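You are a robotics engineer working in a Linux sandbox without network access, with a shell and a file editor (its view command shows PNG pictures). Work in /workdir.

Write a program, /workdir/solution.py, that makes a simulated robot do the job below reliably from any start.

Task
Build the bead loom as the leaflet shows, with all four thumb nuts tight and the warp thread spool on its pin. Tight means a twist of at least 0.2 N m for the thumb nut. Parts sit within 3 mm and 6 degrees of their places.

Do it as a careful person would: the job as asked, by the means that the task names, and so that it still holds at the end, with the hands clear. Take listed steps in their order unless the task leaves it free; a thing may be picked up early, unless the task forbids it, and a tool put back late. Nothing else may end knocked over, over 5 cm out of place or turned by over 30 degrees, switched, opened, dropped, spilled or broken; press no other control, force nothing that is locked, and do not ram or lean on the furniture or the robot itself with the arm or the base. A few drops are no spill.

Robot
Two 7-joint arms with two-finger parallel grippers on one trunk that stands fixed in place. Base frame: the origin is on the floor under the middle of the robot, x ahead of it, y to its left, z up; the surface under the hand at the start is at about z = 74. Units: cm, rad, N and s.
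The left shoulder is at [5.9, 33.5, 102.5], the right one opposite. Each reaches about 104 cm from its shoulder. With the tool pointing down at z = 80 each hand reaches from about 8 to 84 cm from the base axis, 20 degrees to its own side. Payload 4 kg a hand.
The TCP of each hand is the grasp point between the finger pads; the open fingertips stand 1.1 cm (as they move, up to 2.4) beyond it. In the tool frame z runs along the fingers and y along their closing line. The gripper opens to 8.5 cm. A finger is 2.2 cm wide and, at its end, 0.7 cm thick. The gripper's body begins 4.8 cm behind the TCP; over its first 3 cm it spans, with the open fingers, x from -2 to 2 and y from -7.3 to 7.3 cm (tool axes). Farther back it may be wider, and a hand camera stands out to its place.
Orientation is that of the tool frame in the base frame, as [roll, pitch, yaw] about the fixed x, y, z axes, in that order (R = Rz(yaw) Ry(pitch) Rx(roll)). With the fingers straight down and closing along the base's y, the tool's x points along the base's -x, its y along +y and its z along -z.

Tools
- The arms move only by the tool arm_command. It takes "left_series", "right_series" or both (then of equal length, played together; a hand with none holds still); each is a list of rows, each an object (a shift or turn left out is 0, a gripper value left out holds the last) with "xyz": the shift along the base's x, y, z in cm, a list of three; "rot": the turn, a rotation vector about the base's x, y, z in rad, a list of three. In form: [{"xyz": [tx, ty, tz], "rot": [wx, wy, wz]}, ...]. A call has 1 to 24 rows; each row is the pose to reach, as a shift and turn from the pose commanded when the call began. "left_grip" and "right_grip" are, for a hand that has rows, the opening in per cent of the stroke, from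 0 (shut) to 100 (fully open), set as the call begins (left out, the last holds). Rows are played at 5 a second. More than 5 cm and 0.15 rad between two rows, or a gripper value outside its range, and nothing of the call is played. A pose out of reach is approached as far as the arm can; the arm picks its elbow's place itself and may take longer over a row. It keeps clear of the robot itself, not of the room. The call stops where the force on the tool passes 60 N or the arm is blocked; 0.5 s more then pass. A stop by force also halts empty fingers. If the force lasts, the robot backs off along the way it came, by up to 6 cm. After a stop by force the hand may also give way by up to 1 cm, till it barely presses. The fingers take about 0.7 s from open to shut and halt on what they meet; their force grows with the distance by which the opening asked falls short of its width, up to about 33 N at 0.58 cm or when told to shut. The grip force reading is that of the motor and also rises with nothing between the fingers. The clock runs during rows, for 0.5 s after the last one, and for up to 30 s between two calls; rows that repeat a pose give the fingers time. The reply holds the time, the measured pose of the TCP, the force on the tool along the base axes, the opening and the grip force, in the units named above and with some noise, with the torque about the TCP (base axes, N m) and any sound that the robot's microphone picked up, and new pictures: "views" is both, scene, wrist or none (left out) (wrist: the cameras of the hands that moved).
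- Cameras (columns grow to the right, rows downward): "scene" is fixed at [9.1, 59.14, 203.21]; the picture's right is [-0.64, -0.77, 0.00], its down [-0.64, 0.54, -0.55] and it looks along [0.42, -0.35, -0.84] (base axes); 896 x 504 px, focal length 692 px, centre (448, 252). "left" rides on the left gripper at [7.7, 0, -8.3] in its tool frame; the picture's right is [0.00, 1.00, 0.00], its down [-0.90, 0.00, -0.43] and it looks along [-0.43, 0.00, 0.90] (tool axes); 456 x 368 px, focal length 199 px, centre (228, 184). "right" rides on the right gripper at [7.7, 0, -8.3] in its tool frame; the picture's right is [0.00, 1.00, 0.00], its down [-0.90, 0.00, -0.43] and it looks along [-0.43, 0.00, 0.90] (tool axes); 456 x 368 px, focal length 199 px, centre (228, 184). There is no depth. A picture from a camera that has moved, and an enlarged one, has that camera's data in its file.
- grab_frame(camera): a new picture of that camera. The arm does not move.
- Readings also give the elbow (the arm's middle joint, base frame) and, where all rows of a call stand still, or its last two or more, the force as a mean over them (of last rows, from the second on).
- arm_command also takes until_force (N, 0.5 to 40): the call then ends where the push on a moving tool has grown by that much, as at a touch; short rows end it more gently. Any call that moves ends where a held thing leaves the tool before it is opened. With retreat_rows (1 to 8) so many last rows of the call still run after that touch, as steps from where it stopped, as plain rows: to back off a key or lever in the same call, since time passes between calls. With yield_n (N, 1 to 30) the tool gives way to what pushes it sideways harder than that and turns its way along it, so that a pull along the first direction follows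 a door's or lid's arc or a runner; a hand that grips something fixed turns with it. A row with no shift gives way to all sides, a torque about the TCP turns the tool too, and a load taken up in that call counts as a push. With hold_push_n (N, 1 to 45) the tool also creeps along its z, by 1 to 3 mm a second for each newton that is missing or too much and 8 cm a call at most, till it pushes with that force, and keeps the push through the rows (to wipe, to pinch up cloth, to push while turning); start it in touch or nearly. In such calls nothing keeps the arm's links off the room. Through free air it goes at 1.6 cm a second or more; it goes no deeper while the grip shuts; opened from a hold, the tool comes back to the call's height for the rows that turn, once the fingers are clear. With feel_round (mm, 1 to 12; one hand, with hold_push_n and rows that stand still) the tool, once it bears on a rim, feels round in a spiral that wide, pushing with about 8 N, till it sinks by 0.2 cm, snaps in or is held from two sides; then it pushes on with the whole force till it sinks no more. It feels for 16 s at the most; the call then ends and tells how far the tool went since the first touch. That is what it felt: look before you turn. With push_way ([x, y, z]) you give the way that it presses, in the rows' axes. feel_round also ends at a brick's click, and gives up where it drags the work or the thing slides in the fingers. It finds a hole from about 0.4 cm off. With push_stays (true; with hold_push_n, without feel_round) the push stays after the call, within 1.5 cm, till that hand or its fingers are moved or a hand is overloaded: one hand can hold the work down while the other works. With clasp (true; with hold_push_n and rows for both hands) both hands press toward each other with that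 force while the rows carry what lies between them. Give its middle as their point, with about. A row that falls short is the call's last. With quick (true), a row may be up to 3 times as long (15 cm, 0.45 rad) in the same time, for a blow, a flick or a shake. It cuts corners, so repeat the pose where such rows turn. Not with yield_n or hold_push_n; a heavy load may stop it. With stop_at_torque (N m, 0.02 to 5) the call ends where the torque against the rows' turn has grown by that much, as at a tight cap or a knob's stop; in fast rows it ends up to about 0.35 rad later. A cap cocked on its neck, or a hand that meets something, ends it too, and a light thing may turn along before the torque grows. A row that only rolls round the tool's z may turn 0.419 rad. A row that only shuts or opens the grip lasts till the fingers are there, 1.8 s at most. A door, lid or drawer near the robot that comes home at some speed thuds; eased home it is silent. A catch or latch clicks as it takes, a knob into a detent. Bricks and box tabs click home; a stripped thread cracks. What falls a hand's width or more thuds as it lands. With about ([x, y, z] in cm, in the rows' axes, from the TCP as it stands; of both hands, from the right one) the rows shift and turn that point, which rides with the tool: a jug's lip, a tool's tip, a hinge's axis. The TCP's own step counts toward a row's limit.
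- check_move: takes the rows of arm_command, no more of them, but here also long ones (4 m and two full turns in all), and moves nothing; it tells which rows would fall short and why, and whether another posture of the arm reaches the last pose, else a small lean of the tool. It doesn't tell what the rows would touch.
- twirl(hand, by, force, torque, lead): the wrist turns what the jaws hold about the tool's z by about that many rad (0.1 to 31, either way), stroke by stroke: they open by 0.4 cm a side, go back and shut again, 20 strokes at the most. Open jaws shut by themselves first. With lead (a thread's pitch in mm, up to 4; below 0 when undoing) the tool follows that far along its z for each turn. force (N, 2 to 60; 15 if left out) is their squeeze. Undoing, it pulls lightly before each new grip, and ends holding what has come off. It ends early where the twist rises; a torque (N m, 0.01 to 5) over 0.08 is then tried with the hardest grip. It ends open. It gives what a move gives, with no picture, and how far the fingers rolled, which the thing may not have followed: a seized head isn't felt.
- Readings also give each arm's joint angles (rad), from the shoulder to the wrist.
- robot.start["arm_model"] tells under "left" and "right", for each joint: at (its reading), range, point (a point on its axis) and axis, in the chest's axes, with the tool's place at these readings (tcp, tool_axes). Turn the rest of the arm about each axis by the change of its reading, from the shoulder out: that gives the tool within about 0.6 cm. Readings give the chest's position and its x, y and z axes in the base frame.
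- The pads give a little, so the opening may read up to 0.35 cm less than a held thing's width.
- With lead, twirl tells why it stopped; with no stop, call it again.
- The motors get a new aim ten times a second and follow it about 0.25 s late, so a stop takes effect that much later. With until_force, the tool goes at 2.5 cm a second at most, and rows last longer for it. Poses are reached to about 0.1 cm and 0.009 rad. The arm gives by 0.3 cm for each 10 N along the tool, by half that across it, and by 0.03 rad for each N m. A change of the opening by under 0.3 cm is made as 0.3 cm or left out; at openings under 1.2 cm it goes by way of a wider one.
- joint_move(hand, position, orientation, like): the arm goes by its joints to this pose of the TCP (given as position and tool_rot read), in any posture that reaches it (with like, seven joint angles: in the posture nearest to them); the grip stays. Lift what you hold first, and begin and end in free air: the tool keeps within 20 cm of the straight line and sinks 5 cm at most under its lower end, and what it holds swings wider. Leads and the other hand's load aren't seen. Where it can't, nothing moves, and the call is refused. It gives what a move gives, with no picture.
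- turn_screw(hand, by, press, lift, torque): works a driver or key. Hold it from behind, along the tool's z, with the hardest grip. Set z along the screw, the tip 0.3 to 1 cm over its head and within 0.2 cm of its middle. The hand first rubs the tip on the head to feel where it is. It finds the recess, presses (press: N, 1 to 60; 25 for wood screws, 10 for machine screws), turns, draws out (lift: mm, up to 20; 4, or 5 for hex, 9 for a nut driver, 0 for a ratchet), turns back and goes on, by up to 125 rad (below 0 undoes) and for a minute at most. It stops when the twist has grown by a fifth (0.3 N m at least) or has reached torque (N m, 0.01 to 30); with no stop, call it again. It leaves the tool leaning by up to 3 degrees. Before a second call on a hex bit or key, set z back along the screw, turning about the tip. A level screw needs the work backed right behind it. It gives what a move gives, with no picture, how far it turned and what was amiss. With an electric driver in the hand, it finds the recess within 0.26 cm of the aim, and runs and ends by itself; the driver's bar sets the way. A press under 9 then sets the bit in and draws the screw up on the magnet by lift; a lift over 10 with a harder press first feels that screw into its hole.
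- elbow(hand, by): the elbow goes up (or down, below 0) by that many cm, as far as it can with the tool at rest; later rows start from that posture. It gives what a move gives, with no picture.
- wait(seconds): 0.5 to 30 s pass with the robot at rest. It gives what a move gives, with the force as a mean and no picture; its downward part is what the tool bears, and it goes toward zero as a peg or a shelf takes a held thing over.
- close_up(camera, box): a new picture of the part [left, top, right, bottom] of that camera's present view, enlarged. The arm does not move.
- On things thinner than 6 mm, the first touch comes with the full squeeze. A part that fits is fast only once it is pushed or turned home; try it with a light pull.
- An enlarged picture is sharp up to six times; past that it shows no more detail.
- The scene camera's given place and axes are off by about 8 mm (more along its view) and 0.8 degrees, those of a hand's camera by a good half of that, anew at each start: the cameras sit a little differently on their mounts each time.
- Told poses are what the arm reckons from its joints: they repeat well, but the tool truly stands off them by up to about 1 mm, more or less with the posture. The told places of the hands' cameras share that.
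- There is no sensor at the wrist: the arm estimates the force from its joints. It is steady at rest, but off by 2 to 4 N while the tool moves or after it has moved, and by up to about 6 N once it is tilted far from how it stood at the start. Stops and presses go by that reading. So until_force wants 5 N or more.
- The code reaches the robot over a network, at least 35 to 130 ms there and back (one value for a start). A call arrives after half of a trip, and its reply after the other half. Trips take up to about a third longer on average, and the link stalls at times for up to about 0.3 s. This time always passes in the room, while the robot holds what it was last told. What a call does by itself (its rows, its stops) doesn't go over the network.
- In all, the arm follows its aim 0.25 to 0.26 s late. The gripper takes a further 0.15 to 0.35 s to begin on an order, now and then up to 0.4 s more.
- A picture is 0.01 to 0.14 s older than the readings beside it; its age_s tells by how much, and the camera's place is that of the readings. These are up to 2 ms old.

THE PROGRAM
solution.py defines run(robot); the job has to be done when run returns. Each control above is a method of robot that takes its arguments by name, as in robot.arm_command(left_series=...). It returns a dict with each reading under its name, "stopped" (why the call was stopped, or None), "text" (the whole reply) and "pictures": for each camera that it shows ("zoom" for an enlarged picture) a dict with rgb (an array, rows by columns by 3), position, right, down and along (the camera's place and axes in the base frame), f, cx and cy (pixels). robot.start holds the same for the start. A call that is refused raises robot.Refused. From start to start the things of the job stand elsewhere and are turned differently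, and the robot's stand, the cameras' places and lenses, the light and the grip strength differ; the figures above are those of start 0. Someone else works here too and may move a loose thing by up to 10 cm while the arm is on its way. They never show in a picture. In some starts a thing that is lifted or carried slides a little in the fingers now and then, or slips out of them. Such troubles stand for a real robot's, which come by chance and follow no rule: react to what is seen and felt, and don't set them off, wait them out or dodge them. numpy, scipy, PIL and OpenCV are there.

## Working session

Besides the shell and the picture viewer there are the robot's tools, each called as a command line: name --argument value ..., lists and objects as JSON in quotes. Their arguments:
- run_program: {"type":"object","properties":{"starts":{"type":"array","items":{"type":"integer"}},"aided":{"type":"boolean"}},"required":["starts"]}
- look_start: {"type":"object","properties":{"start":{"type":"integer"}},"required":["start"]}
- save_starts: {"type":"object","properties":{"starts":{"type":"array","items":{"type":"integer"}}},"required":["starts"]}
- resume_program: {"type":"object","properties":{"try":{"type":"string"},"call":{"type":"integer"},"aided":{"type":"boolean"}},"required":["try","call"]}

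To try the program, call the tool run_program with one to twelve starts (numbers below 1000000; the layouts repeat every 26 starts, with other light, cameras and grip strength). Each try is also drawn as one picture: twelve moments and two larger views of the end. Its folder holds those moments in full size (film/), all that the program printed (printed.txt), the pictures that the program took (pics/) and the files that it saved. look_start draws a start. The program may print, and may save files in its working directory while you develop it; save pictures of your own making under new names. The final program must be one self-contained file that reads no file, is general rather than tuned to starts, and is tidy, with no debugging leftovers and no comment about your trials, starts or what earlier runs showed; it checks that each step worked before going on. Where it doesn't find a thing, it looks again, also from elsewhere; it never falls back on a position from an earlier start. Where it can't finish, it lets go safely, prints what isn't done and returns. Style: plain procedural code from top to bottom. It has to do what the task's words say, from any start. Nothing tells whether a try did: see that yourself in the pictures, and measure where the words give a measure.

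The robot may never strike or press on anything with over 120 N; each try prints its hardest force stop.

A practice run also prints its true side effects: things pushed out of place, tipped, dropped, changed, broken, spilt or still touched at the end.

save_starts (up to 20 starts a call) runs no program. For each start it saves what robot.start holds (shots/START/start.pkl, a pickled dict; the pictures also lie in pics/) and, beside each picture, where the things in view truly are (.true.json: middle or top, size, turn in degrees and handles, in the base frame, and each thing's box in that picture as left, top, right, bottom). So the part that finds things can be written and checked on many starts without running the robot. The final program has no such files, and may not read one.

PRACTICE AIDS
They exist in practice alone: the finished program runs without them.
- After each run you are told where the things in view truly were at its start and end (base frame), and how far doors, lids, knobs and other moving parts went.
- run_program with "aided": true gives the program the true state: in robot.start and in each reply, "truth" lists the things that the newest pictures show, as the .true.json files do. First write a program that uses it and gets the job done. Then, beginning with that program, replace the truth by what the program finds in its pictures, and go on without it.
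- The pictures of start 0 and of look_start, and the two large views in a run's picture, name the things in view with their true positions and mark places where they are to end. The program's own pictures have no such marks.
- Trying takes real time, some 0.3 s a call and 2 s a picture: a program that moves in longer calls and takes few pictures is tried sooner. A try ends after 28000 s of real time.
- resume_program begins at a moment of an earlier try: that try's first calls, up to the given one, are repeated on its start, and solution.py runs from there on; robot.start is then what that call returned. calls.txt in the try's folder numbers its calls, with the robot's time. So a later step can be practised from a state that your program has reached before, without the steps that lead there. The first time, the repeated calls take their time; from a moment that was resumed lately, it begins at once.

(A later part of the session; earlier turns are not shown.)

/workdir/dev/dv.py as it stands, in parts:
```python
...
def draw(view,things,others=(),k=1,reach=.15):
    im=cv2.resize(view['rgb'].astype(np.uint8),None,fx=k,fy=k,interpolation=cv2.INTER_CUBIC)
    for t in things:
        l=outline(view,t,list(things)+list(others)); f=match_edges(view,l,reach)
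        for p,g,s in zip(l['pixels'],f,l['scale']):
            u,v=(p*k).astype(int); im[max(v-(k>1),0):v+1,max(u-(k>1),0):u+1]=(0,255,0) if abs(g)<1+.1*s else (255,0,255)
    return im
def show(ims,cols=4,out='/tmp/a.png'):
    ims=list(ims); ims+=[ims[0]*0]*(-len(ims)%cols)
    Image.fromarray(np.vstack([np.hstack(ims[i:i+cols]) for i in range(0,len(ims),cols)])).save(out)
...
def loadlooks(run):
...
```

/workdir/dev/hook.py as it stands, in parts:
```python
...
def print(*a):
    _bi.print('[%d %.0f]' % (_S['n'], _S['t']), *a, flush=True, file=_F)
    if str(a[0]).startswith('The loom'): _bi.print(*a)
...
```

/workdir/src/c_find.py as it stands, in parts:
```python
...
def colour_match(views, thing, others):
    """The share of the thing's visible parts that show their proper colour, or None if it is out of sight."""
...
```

```bash
cd /workdir; grep -B8 -m1 "base isn't" runs/013_start41/log.txt | cut -c1-200; grep -B8 -m1 "base isn't" runs/013_start29/log.txt | cut -c1-200; grep -h "seated" runs/013_start*/log.txt | head -40 | cut -c1-100;  cat > /tmp/q.py <<'E'
exec(open('dev/dv.py').read())
ims=[]
for run,n in (('013_start41',189),('013_start29',352),('013_start33',109),('013_start26',234)):
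    L=loadlooks(run); S=[l for l in L if l['n']<=n][-3:]
    for l in S:
        T=l['T']; ims.append(draw(l['view'],[T[0]],T))
        print(run,l['n'],colour_match([l['view']],T[0],T))
show(ims,3)
E
python3 /tmp/q.py
```

```text
[174 353]    pushed 0 left -0.04 [0.091 0.034] [-0.1  0.1  2. ]
[178 358]    loom False score 0.92 [0.002 0.025] 0.0000 [0.021 0.013]
[178 358]    seated 0.92 [ 0.149 -0.007  0.081] [0.003 0.004 0.005]
[178 358] fit rail left cost 0.00 [58.682 23.457 74.6  ] -> [68.434  1.295] 3.4000000000000004 2.6
[182 364]    seen rail 0.99 [58.727 23.659 74.6  ] [ 0.045  0.203 -0.   ]
[186 373]    grip left rail 1.6 [ 0.    -0.031  0.008] [ 0.002 -0.     0.   ]
[189 378]    held 0.96 0.97 [0.037 0.076] -0.004 [0.06  0.08  0.011] w 1.6
[189 378]    loom False score 0.00 [-0.009  0.304] -0.0601 [2. 2.]
[189 378] Trying again: the base isn't where it was.
[338 1239] fit nut left cost 0.00 [66.673  2.091 74.8  ] -> [51.602  1.037] 4.35 3.55
[341 1244]    seen nut 0.82 [66.704  2.12  74.8  ] [0.031 0.029 0.   ]
[345 1253]    grip left nut 2.6 [ 0.01  -0.038  0.016] [-0.001 -0.     0.002]
[348 1259]    held 0.93 0.91 [ 0.037 -0.023] -0.087 [0.169 0.145 0.071] w 2.6
[350 1262]    held 0.93 0.91 [-0.032 -0.088] -0.052 [0.167 0.146 0.077] w 2.6
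[350 1262]    loom False score 0.42 [0.127 0.013] 0.0039 [0.019 0.017]
[352 1263]    held 0.93 0.91 [0.146 0.11 ] -0.027 [0.144 0.135 0.075] w 2.6
[352 1263]    loom False score 0.21 [0.001 0.005] 0.0001 [0.019 0.012]
[352 1263] Trying again: the base isn't where it was.
[93 228]    seated 0.99 [0.144 0.036 0.248] [-0.001 -0.007 -0.001]
[114 266]    seated 0.97 [-0.154 -0.011  0.267] [-0.003  0.006 -0.003]
[118 273]    seated 0.96 [-0.098  0.109  0.251] [ 0.028  0.009 -0.003]
[140 310]    seated 0.89 [ 0.052 -0.075  0.028] [ 0.    -0.012 -0.005]
[176 371]    seated 0.88 [ 0.167 -0.055 -0.101] [ 0.    -0.003 -0.008]
[198 406]    seated 0.85 [ 0.122  0.045 -0.036] [ 0.007  0.005 -0.006]
[219 439]    seated 0.71 [ 0.116  0.093 -0.047] [-0.002 -0.002  0.002]
[64 170]    seated 0.94 [0.136 0.054 0.287] [ 0.001 -0.01  -0.001]
[68 179]    seated 0.97 [0.089 0.142 0.336] [ 0.025 -0.017 -0.   ]
[89 216]    seated 0.97 [0.184 0.039 0.273] [0.005 0.003 0.003]
[93 224]    seated 0.98 [0.039 0.126 0.188] [0.021 0.002 0.003]
[148 343]    seated 0.86 [-0.042 -0.053 -0.05 ] [ 0.     0.004 -0.002]
[170 382]    seated 0.85 [ 0.107  0.03  -0.013] [-0.001 -0.007 -0.002]
[191 415]    seated 0.88 [ 0.037  0.032 -0.113] [ 0.002 -0.002  0.009]
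[216 459]    seated 0.78 [ 0.042  0.001 -0.042] [-0.008 -0.001  0.006]
[290 611]    seated 0.98 [ 0.017 -0.039  0.163] [ 0.    -0.     0.005]
[311 644]    seated 0.98 [0.019 0.036 0.076] [-0.    -0.001 -0.   ]
[344 877]    seated 0.91 [-0.083  0.001 -0.012] [-0.    -0.001 -0.   ]
[66 174]    seated 0.98 [0.252 0.068 0.531] [ 0.002 -0.02  -0.005]
[70 183]    seated 0.97 [0.244 0.034 0.582] [-0.002 -0.026 -0.005]
[91 221]    seated 0.95 [ 0.206 -0.091  0.478] [ 0.002 -0.017  0.004]
[95 229]    seated 0.94 [ 0.177 -0.099  0.557] [-0.001  0.005  0.001]
[117 267]    seated 0.88 [ 0.048 -0.017 -0.113] [ 0.    -0.006 -0.005]
[138 301]    seated 0.92 [ 0.081  0.081 -0.114] [ 0.     0.005 -0.001]
[160 337]    seated 0.84 [ 0.142 -0.063  0.153] [-0.001  0.005 -0.012]
[182 372]    seated 0.72 [-0.013  0.047  0.145] [ 0.009  0.005 -0.013]
[204 407]    seated 0.98 [0.145 0.038 0.418] [-0.002 -0.021 -0.001]
[208 416]    seated 0.98 [ 0.049 -0.005  0.208] [-0.043 -0.014 -0.002]
[233 461]    seated 0.97 [ 0.037 -0.089  0.331] [ 0.    -0.021  0.01 ]
[237 470]    seated 0.98 [-0.019 -0.127  0.184] [-0.063 -0.012  0.004]
[270 719]    seated 0.66 [-0.07  -0.074  0.176] [0.002 0.    0.   ]
[304 977]    seated 0.83 [ 0.078 -0.021 -0.102] [-0.002  0.002  0.   ]
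[338 1239]    seated 0.77 [0.054 0.017 0.062] [-0.001  0.001  0.   ]
[68 184]    seated 0.80 [-0.007 -0.089  0.465] [-0.008 -0.008 -0.003]
[72 192]    seated 0.82 [-0.029 -0.056  0.527] [ 0.005 -0.01  -0.002]
[97 241]    seated 0.90 [-0.047 -0.011  0.446] [-0.005  0.001  0.012]
[101 248]    seated 0.87 [-0.223  0.022  0.432] [0.005 0.013 0.012]
[123 284]    seated 0.89 [ 0.071 -0.114 -0.02 ] [-0.    -0.015 -0.004]
[158 346]    seated 0.89 [-0.106 -0.057 -0.03 ] [-0.     0.005  0.003]
[179 378]    seated 0.79 [ 0.051 -0.098 -0.001] [ 0.005 -0.002  0.003]
013_start41 178 0.9893617021276595
013_start41 182 None
013_start41 189 None
013_start29 348 1.0
013_start29 350 None
013_start29 352 None
013_start33 105 0.9545454545454546
013_start33 107 0.9583333333333334
013_start33 109 0.9583333333333334
013_start26 230 0.9833333333333334
013_start26 232 None
013_start26 234 None
```

View /tmp/a.png

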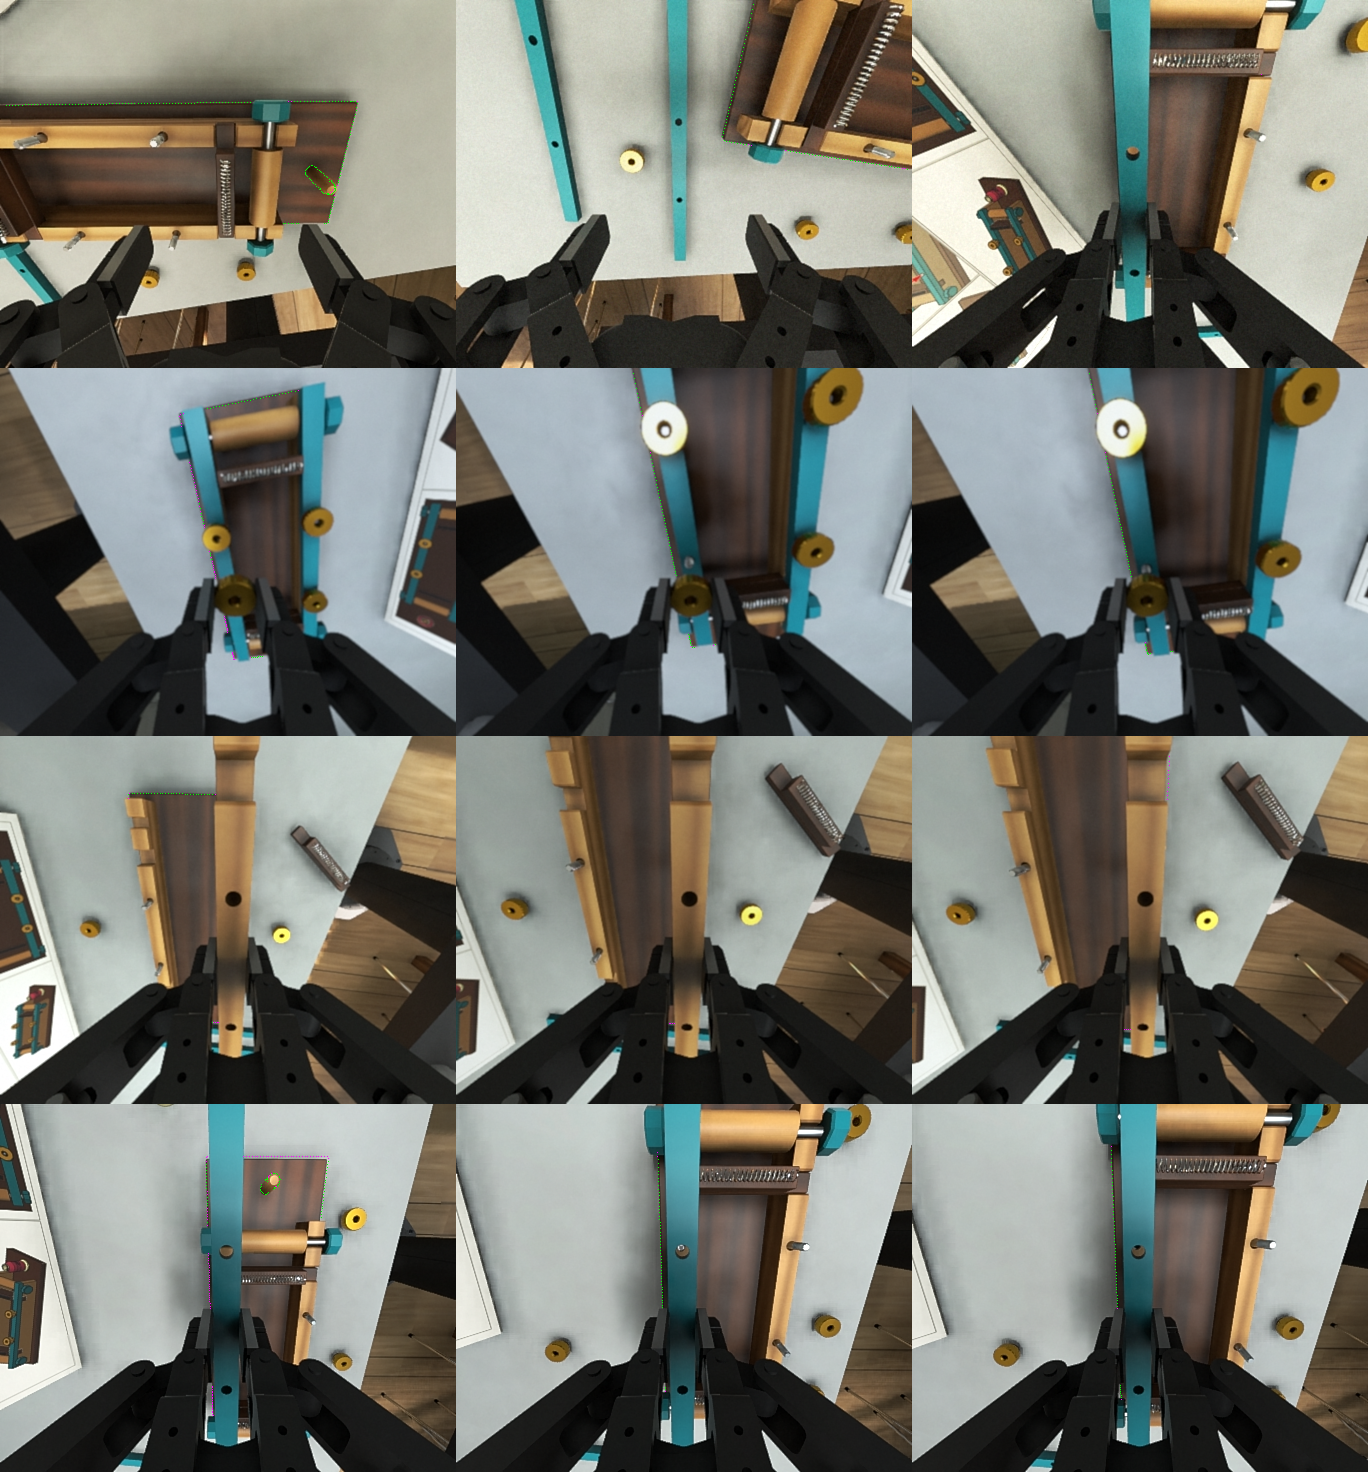

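```bash
cd /workdir && wc -l src/*.py && cat src/a_shapes.py src/b_vision.py
```

```text
  196 src/a_shapes.py
  222 src/b_vision.py
  196 src/c_find.py
  203 src/d_move.py
  171 src/e_plan.py
  527 src/f_job.py
 1515 total
"""Builds the bead loom: sides, rollers, bridges, top rails, thumb nuts, spool.

Lengths are in cm and angles in rad. A pose is a 4 x 4 matrix in the robot's base frame.
The parts are found by fitting their outlines to the pictures of the hand cameras.
"""
from functools import lru_cache
from itertools import islice

import cv2
import numpy as np
from scipy.linalg import block_diag
from scipy.spatial.transform import Rotation

# ---------------------------------------------------------------- poses

UP = np.array([0.0, 0.0, 1.0])


def make_pose(position=(0, 0, 0), turn=(0, 0, 0)):
    """A pose from a position and a rotation vector."""
    pose = np.eye(4)
    pose[:3, :3] = Rotation.from_rotvec(np.array(turn, float)).as_matrix()
    pose[:3, 3] = position
    return pose


def inverse(pose):
    return np.linalg.inv(pose)


def apply(pose, points):
    return np.asarray(points, float) @ pose[:3, :3].T + pose[:3, 3]


def turn_of(pose):
    return Rotation.from_matrix(pose[:3, :3]).as_rotvec()


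def yaw_of(pose):
    return np.arctan2(pose[1, 0], pose[0, 0])


def shifted(pose, shift):
    return make_pose(shift) @ pose


def norm(vector):
    return np.linalg.norm(vector, axis=-1)


def wrap(angle, period=2 * np.pi):
    return (angle + period / 2) % period - period / 2


# ---------------------------------------------------------------- shapes

GREY, TEAL, YELLOW, BROWN, RED, HAND = range(6)


def prism(first, second, colour):
    """The convex solid between two rings of corners: its faces and points on its edges."""
    first, second = np.array(first, float), np.array(second, float)
    count = len(first)
    corners = np.vstack([first, second])
    centre = corners.mean(0)
    cap = np.cross(first[1] - first[0], first[2] - first[1])
    normals = np.vstack([np.cross(np.roll(first, -1, 0) - first, second - first), cap, cap])
    anchors = np.vstack([first, first[0], second[0]])
    normals *= (np.sign(((anchors - centre) * normals).sum(1)) / norm(normals))[:, None]
    edges = []
    for i in range(count):
        j = (i + 1) % count
        for a, b, other in ((first[i], second[i], (i - 1) % count), (first[i], first[j], count),
                            (second[i], second[j], count + 1)):
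            steps = max(1, round(norm(b - a) / 0.3))
            edges += [np.r_[a + (b - a) * (k + 0.5) / steps, (b - a) / norm(b - a), normals[i], normals[other], colour]
                      for k in range(steps)]
    return {"normals": normals, "offsets": (normals * anchors).sum(1), "corners": corners, "colour": colour,
            "centre": centre, "radius": norm(corners - centre).max(), "edges": np.array(edges)}


def block(xs, ys, zs, colour):
    ring = [(xs[0], ys[0]), (xs[1], ys[0]), (xs[1], ys[1]), (xs[0], ys[1])]
    return prism([(x, y, zs[0]) for x, y in ring], [(x, y, zs[1]) for x, y in ring], colour)


def post(x, y, zs, radii, colour, count=24):
    """An upright cone or cylinder."""
    angles = np.arange(count) * 2 * np.pi / count
    return prism(*[[(x + r * np.cos(a), y + r * np.sin(a), z) for a in angles] for z, r in zip(zs, radii)], colour)


def shaft(xs, radii, colour, count=24):
    """A cone or cylinder along the x axis."""
    angles = (np.arange(count) + 0.5) * 2 * np.pi / count
    return prism(*[[(x, r * np.cos(a), r * np.sin(a)) for a in angles] for x, r in zip(xs, radii)], colour)


def rim(x, y, z, radius, colour, facing=1):
    """Points round the mouth of an upright hole, in the form of a solid's edge points."""
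    angles = np.arange(20) * np.pi / 10
    return [np.r_[x + radius * np.cos(a), y + radius * np.sin(a), z, -np.sin(a), np.cos(a), 0,
                  0, 0, facing, -np.cos(a), -np.sin(a), 0, colour] for a in angles]


def make_shape(solids, rims=()):
    edges = np.vstack([solid["edges"] for solid in solids])
    rims = np.array(rims, float).reshape(-1, edges.shape[1])
    corners = np.vstack([solid["corners"] for solid in solids])
    centre = (corners.min(0) + corners.max(0)) / 2
    return {"solids": solids, "edges": np.vstack([edges, rims]), "corners": corners, "centre": centre,
            "radius": norm(corners - centre).max(), "is_rim": np.arange(len(edges) + len(rims)) >= len(edges)}


# The loom's frame: the origin is on the table amid the studs, x runs along the base, away from the pin.
STUD = 4.5
BASE_TOP = 1.8
STUD_TOP = 7.8
PIN_X = -18.0
PIN_TOP = 6.0
BRIDGE_X = 9.2
ROLLER_X = 12.5
STUDS = [(x, y) for y in (-STUD, STUD) for x in (-STUD, STUD)]

# A part's frame: x runs along it, the origin is amid its underside (on the axis of a roller).
SHAPES = {
    "base": make_shape(
        [block((-21.1, 15.4), (-6.6, 6.6), (0.35, 1.75), BROWN),
         post(PIN_X, 0, (1.75, 5.5), (0.6, 0.6), YELLOW), post(PIN_X, 0, (5.5, PIN_TOP), (0.6, 0.42), YELLOW)]
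        + [post(x, y, (1.75, STUD_TOP), (0.3, 0.3), GREY, 12) for x, y in STUDS]),
    "stud": make_shape([post(0, 0, (0, STUD_TOP), (0.3, 0.3), GREY, 12)]),
    "side": make_shape(
        [block((-14.5, 14.5), (-0.8, 0.8), (0, 2.75), YELLOW), block((-8.4, 8.4), (-0.8, 0.8), (2.75, 4), YELLOW)]
        + [block((s * a, s * b), (-0.8, 0.8), (2.75, z), YELLOW)
           for s in (-1, 1) for a, b, z in ((10.0, 12.0, 4), (12.0, 13.0, 3.12), (13.0, 14.5, 4))],
        [point for x in (-STUD, STUD) for point in rim(x, 0, 4, 0.35, YELLOW) + rim(x, 0, 0, 0.35, YELLOW, -1)]),
    "rail": make_shape(
        [block((-14.5, 14.5), (-0.8, 0.8), (0, 1.2), TEAL)],
        [point for x in (-STUD, STUD) for point in rim(x, 0, 1.2, 0.35, TEAL) + rim(x, 0, 0, 0.35, TEAL, -1)]),
    "roller": make_shape(
        [shaft((-3.5, 3.5), (1.2, 1.2), YELLOW), shaft((-5.6, 5.6), (0.4, 0.4), GREY, 8)]
        + [shaft((s * 5.6, s * 6.9), (1.28, 1.28), TEAL) for s in (-1, 1)]),
    "bridge": make_shape(
        [block((-5.3, 5.3), (-0.7, 0.7), (0.05, 1.1), BROWN), block((-3.5, 3.5), (-0.7, 0.7), (1.1, 2.8), BROWN),
         block((-3.2, 3.2), (-0.3, 0.3), (2.8, 3.4), GREY)]),
    "nut": make_shape(
        [post(0, 0, (0, 0.55), (0.85, 0.85), YELLOW), post(0, 0, (0.55, 1.5), (1.27, 1.27), YELLOW),
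         post(0, 0, (1.5, 1.6), (1.27, 1.2), YELLOW)]),
    "spool": make_shape(
        [post(0, 0, (0, 0.75), (1.85, 1.55), YELLOW), post(0, 0, (0.75, 4.1), (1.56, 1.6), RED),
         post(0, 0, (4.1, 4.6), (1.6, 1.05), RED), post(0, 0, (4.6, 5.0), (1.04, 1.04), YELLOW)]),
    # Its origin is amid the lower edge of the sheet, and x points to its back.
    "leaflet": make_shape([prism(*[[(0, y, 0), (15.3, y, 26.6), (19.7, y, 0)] for y in (-21, 21)], GREY)]),
}


def make_thing(kind, pose):
    return {"kind": kind, "shape": SHAPES[kind], "pose": pose}


def centre_of(thing):
    return apply(thing["pose"], thing["shape"]["centre"])


def without(things, *left_out):
    return [thing for thing in things if not any(thing is other for other in left_out)]


def tip_reach(width):
    """How far the fingertips stand beyond the TCP at this opening."""
    return 2.39 - 5.7 + np.sqrt(5.7 ** 2 - (width / 2 - 0.65) ** 2)


@lru_cache(maxsize=None)
def hand_shape(width):
    """The fingers, the gripper's body, its camera and the wrist, in the tool frame."""
    half, tip = width / 2, tip_reach(width)

    def section(x, inner, outer, z, side):
        return [(-x, side * inner, z), (x, side * inner, z), (x, side * outer, z), (-x, side * outer, z)]

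    solids = [block((-2, 2), (-4, 4), (-7.8, -5.2), HAND), post(0, 0, (-30, -7.8), (4.6, 3.9), HAND, 12),
              block((-5.8, -3), (-1.8, 1.8), (-12.5, -7), HAND), block((6, 10.5), (-1.8, 1.8), (-12, -7.2), HAND)]
    for s in (-1, 1):
        solids += [prism(section(0.7, half, half + 0.75, tip, s), section(1.1, half, half + 0.8, tip - 0.5, s), HAND),
                   prism(section(1.1, half, half + 0.8, tip - 0.5, s), section(1.1, half, half + 1.5, tip - 1.8, s), HAND),
                   prism(section(1.1, half, half + 1.5, tip - 1.8, s), section(1.2, half, half + 1.6, tip - 3.8, s), HAND),
                   prism(section(1.95, half + 0.3, half + 3.1, tip - 3.8, s),
                         section(1.95, 0.7, 6.1 + 0.14 * width, -7.5, s), HAND)]
    return make_shape(solids)


def hand_at(tool, width):
    return {"kind": "hand", "shape": hand_shape(round(float(width), 1)), "pose": tool}


# ---------------------------------------------------------------- pictures

HANDS = ("left", "right")
CAMERA_TILT = 0.4452
NOMINAL_MOUNT = make_pose((7.68, 0, -8.285), (0, -CAMERA_TILT, 0)) @ make_pose(turn=(0, 0, np.pi / 2))

ON_TABLE = (2, 2, 0, 0, 0, 0.3)  # how far a thing may be off along and about the x, y and z axes

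world = {}  # all that is known of the table, the things on it and the hands


def colour_cast(pictures):
    """Gains that make the grey table grey, from whole pictures of one camera."""
    pixels = np.vstack([cv2.blur(p["rgb"], (3, 3))[:200:2, ::2].reshape(-1, 3) for p in pictures]).astype(float)
    pixels = pixels[(pixels.min(1) > 60) & (pixels.max(1) < 248)]
    tints = np.log(pixels / pixels[:, 1:2])
    tint = np.zeros(3)
    for reach in (0.3, 0.15, 0.08, 0.05):
        near = norm(tints - tint) < reach
        if near.any():
            tint = np.median(tints[near], 0)
    return np.exp(-tint)


def colour_classes(rgb, gains):
    """The colour class of each pixel, by its hue and saturation."""
    smooth = cv2.GaussianBlur(rgb.astype(np.float32), (0, 0), 0.7)
    clipped = np.clip((smooth.min(2, keepdims=True) - 225) / 25, 0, 1)
    red, green, blue = np.moveaxis(smooth * (gains + (1 - gains) * clipped), 2, 0)
    hue = np.degrees(np.arctan2(green - blue, red - green))
    strength = np.hypot(green - blue, red - green) / (smooth.max(2) + 25)
    light = smooth.mean(2)
    dark = light / np.percentile(light, 85)
    glint = (dark > 1.04) & (light > 1.12 * cv2.medianBlur(light.astype(np.uint8), 81))  # brass under a lamp
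    classes = np.where(glint, YELLOW, np.where(dark < 0.4, HAND, GREY)).astype(np.uint8)
    classes[(np.abs(hue) > 140) & (strength > 0.14)] = TEAL
    classes[(hue > 35.5) & (hue < 115) & (strength > 0.13)] = YELLOW
    classes[(hue > 0) & (hue <= 35.5) & (strength > np.where(dark < 0.55, 0.06, 0.09))] = BROWN
    classes[(hue > -50) & (hue <= 4) & (strength > 0.3)] = RED
    return classes


def make_view(hand, picture, width):
    """A picture of a hand's camera, with the place of the tool at that moment."""
    camera = np.eye(4)
    axes = np.stack([picture["right"], picture["down"], picture["along"]], 1)
    camera[:3, :3] = Rotation.from_matrix(axes).as_matrix()
    camera[:3, 3] = picture["position"]
    rgb = np.asarray(picture["rgb"])
    return {"hand": hand, "tool": camera @ inverse(NOMINAL_MOUNT), "f": picture["f"],
            "centre": np.array([picture["cx"], picture["cy"]]), "rgb": rgb.astype(np.float32),
            "classes": colour_classes(rgb, world["gains"][hand]), "width": width, "carried": []}


def camera_of(view):
    return view["tool"] @ world["mount"][view["hand"]]


def to_pixels(view, local):
    """Pixels of points that are given in the camera's frame."""
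    return view["centre"] + view["f"] * local[..., :2] / np.maximum(local[..., 2:], 0.5)


def sample(image, pixels, mode=cv2.INTER_LINEAR):
    pixels = (pixels - 0.5).astype(np.float32)
    return cv2.remap(image, pixels[..., 0], pixels[..., 1], mode, borderMode=cv2.BORDER_REPLICATE)


def in_picture(view, pixels, margin):
    height, width = view["classes"].shape
    return ((pixels > margin) & (pixels < np.array([width, height]) - margin)).all(-1)


def first_hits(origin, rays, things):
    """For each ray, where it first meets one of the things (in ray lengths), and the colour there."""
    depth, colour = np.full(len(rays), np.inf), np.full(len(rays), -1)
    lengths = norm(rays)
    for thing in things:
        start, ways = apply(inverse(thing["pose"]), origin), rays @ thing["pose"][:3, :3]

        def passing(ball):
            to_centre = ball["centre"] - start
            return np.nonzero(to_centre @ to_centre - (ways @ to_centre / lengths) ** 2 < ball["radius"] ** 2)[0]

        for solid in thing["shape"]["solids"] if len(passing(thing["shape"])) else ():
            near = passing(solid)
            if len(near) == 0:
                continue
            slope = ways[near] @ solid["normals"].T
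            slope[np.abs(slope) < 1e-9] = 1e-9
            cross = (solid["offsets"] - solid["normals"] @ start) / slope
            enter, leave = np.where(slope < 0, cross, -np.inf).max(1), np.where(slope > 0, cross, np.inf).min(1)
            hit = (enter < leave) & (enter > 0) & (enter < depth[near])
            depth[near[hit]], colour[near[hit]] = enter[hit], solid["colour"]
    return depth, colour


def foreground(view):
    """The hand, and what it carried, as they show in its own camera's view."""
    hand = hand_at(view["tool"], view["width"])
    solids = hand["shape"]["solids"]
    return [dict(hand, shape=dict(hand["shape"], solids=solids[:1] + solids[4:]))] + view["carried"]


# ---------------------------------------------------------------- fitting outlines

def outline(view, thing, others):
    """The points of a thing's outline that should show in the view, with their outward normals in pixels."""
    camera = camera_of(view)
    to_camera = inverse(camera) @ thing["pose"]
    edges, is_rim = thing["shape"]["edges"], thing["shape"]["is_rim"]
    to_eye = inverse(to_camera)[:3, 3] - edges[:, :3]
    facing = (edges[:, 6:9] * to_eye).sum(1) / norm(to_eye), (edges[:, 9:12] * to_eye).sum(1)
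    local = apply(to_camera, edges[:, :3])
    keep = np.where(is_rim, facing[0] > 0.3, (facing[0] > 0) != (facing[1] > 0))
    keep &= (edges[:, 12] != GREY) & (local[:, 2] > 2) & in_picture(view, to_pixels(view, local), 4)
    edges, is_rim, local = edges[keep], is_rim[keep], local[keep]
    pixels = to_pixels(view, local)
    along = to_pixels(view, apply(to_camera, edges[:, :3] + 0.01 * edges[:, 3:6])) - pixels
    normal = along[:, ::-1] * (1, -1) / (norm(along)[:, None] + 1e-12)
    outward = edges[:, 9:12] + edges[:, 6:9] * ~is_rim[:, None]
    outward = to_pixels(view, apply(to_camera, edges[:, :3] + 0.01 * outward)) - pixels
    normal *= np.sign((normal * outward).sum(1))[:, None]
    keep = norm(along) * local[:, 2] / view["f"] > 0.003
    scene = [thing] + foreground(view) + without(others, thing)
    for offset in (3, -2):
        rays = np.c_[(pixels + offset * normal - view["centre"]) / view["f"], np.ones(len(pixels))]
        depth, colour = first_hits(camera[:3, 3], rays @ camera[:3, :3].T, scene)
        if offset > 0:
            keep &= np.where(is_rim, colour == edges[:, 12], (colour != edges[:, 12]) & (depth > local[:, 2] - 0.3))
        else:
            keep &= colour == edges[:, 12]
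    return {"points": edges[keep, :3], "pixels": pixels[keep], "normal": normal[keep], "colour": edges[keep, 12],
            "is_rim": is_rim[keep], "scale": view["f"] / local[keep, 2]}


def match_edges(view, line, reach):
    """Seeks the edge across each outline point, up to reach (cm) away. Gives its offset in pixels, or nan."""
    if len(line["points"]) == 0:
        return np.zeros(0)
    span = np.maximum(reach * line["scale"], 2.5)
    step = np.maximum(span / 20, 0.5)
    offsets = np.arange(-28, 29) * step[:, None]
    pixels = line["pixels"][:, None] + offsets[..., None] * line["normal"][:, None]
    rgb = sample(view["rgb"], pixels)
    own = (sample(view["classes"], pixels, cv2.INTER_NEAREST) == line["colour"][:, None]).astype(float)
    light = rgb.max(2)
    middle = np.arange(8, 49)
    inside = np.max([own[:, middle - k] for k in (2, 4, 6)], 0) * 0.5 + (own[:, middle - 4] + own[:, middle - 7]) / 4
    outside = 1 - (own[:, middle + 4] + own[:, middle + 5] + own[:, middle + 7]) / 3
    darker = light[:, middle + 3] < 0.75 * light[:, middle - 3]
    outside = np.where(line["is_rim"][:, None], np.maximum(outside, darker), outside)
    change = norm(rgb[:, 2:] - rgb[:, :-2]) / np.sqrt(light[:, 1:-1] + 30)
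    change = np.pad(change, ((0, 0), (1, 1)))
    peak = (change[:, middle] >= change[:, middle - 1]) & (change[:, middle] > change[:, middle + 1])
    valid = peak & (inside > 0.7) & (outside > 0.6) & (change[:, middle] > 0.4) & in_picture(view, pixels[:, middle], 2)
    valid &= np.abs(offsets[:, middle]) <= span[:, None]
    score = valid * change[:, middle] * inside * outside / (1 + (offsets[:, middle] / span[:, None]) ** 2)
    rows, best = np.arange(len(score)), middle[score.argmax(1)]
    before, top, after = (change[rows, best + k] for k in (-1, 0, 1))
    found = offsets[rows, best] + step * np.clip(0.5 * (before - after) / (before - 2 * top + after - 1e-9), -0.5, 0.5)
    return np.where(valid.any(1), found, np.nan)


def edge_terms(view, thing, line, target):
    """Distances (pixels) from outline points to their edges, and their slopes by the thing's and the camera's pose."""
    to_camera = inverse(camera_of(view)) @ thing["pose"]
    local = apply(to_camera, line["points"])
    pixels, normal = to_pixels(view, local), line["normal"]
    slope = np.c_[normal * view["f"], -(normal * (pixels - view["centre"])).sum(1)] / local[:, 2:]
    own = slope @ to_camera[:3, :3]
    return (((target - pixels) * normal).sum(1), np.c_[own, np.cross(line["points"], own)],
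            -np.c_[slope, np.cross(local, slope)])


def fit(views, things, freedom, others=(), reaches=(1.2, 0.6, 0.3, 0.15), mount_freedom=None):
    """Moves the things so that their outlines meet the edges in the views.

    freedom tells how far each may be off along and about its own axes, or the base frame's if it is ON_TABLE.
    With mount_freedom, the camera's place on the hand is fitted along with them.
    Each thing gets "support", the share of its outline that each view shows, and "spread", how sure its pose is.
    """
    scene = list(things) + without(others, *things)
    hand = views[0]["hand"]
    priors = [inverse(thing["pose"]) for thing in things] + [inverse(world["mount"][hand])]
    limits = np.r_[np.tile(freedom, len(things)), mount_freedom if mount_freedom is not None else np.zeros(6)]
    axes = block_diag(*[thing["pose"][:3, :3] if freedom is ON_TABLE else np.eye(3) for thing in things for _ in (0, 1)],
                      np.eye(6))
    stiffness = axes.T @ np.diag(1 / np.maximum(limits, 1e-4) ** 2) @ axes
    for reach in reaches:
        matches = []
        for number, view in enumerate(views):
            for index, thing in enumerate(things):
                line = outline(view, thing, scene)
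                found = match_edges(view, line, reach)
                matches.append((number, index, line, line["pixels"] + found[:, None] * line["normal"]))
        for softness in (1, 0.5, 0.33, 0.25):
            drifts = [prior @ pose for prior, pose in zip(priors, [t["pose"] for t in things] + [world["mount"][hand]])]
            matrix = stiffness.copy()
            vector = -stiffness @ np.concatenate([np.r_[drift[:3, 3], turn_of(drift)] for drift in drifts])
            tally = np.zeros((len(things), 2, len(views)))
            for number, index, line, target in matches:
                miss, by_thing, by_camera = edge_terms(views[number], things[index], line, target)
                found = np.isfinite(miss)
                miss = np.nan_to_num(miss)
                noise = np.hypot(1.0, 0.07 * line["scale"])
                weight = found / noise ** 2 / (1 + (miss / np.maximum(softness * reach * line["scale"], 0.7)) ** 2) ** 2
                slopes = np.c_[by_thing, by_camera]
                slots = np.r_[6 * index:6 * index + 6, len(limits) - 6:len(limits)]
                matrix[np.ix_(slots, slots)] += slopes.T @ (slopes * weight[:, None])
                vector[slots] += slopes.T @ (weight * miss)
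                tally[index, :, number] = (found & (np.abs(miss) < 1 + 0.1 * line["scale"])).sum(), len(miss)
            steps = np.linalg.solve(matrix, vector).reshape(-1, 6)
            for thing, step in zip(things, steps):
                thing["pose"] = thing["pose"] @ make_pose(step[:3], step[3:])
            if mount_freedom is not None:
                world["mount"][hand] = world["mount"][hand] @ make_pose(steps[-1, :3], steps[-1, 3:])
    spreads = np.sqrt(np.diag(np.linalg.inv(matrix))).reshape(-1, 6)
    for thing, (met, expected), spread in zip(things, tally, spreads):
        thing.update(support=met / (expected + 3), spread=spread)
```

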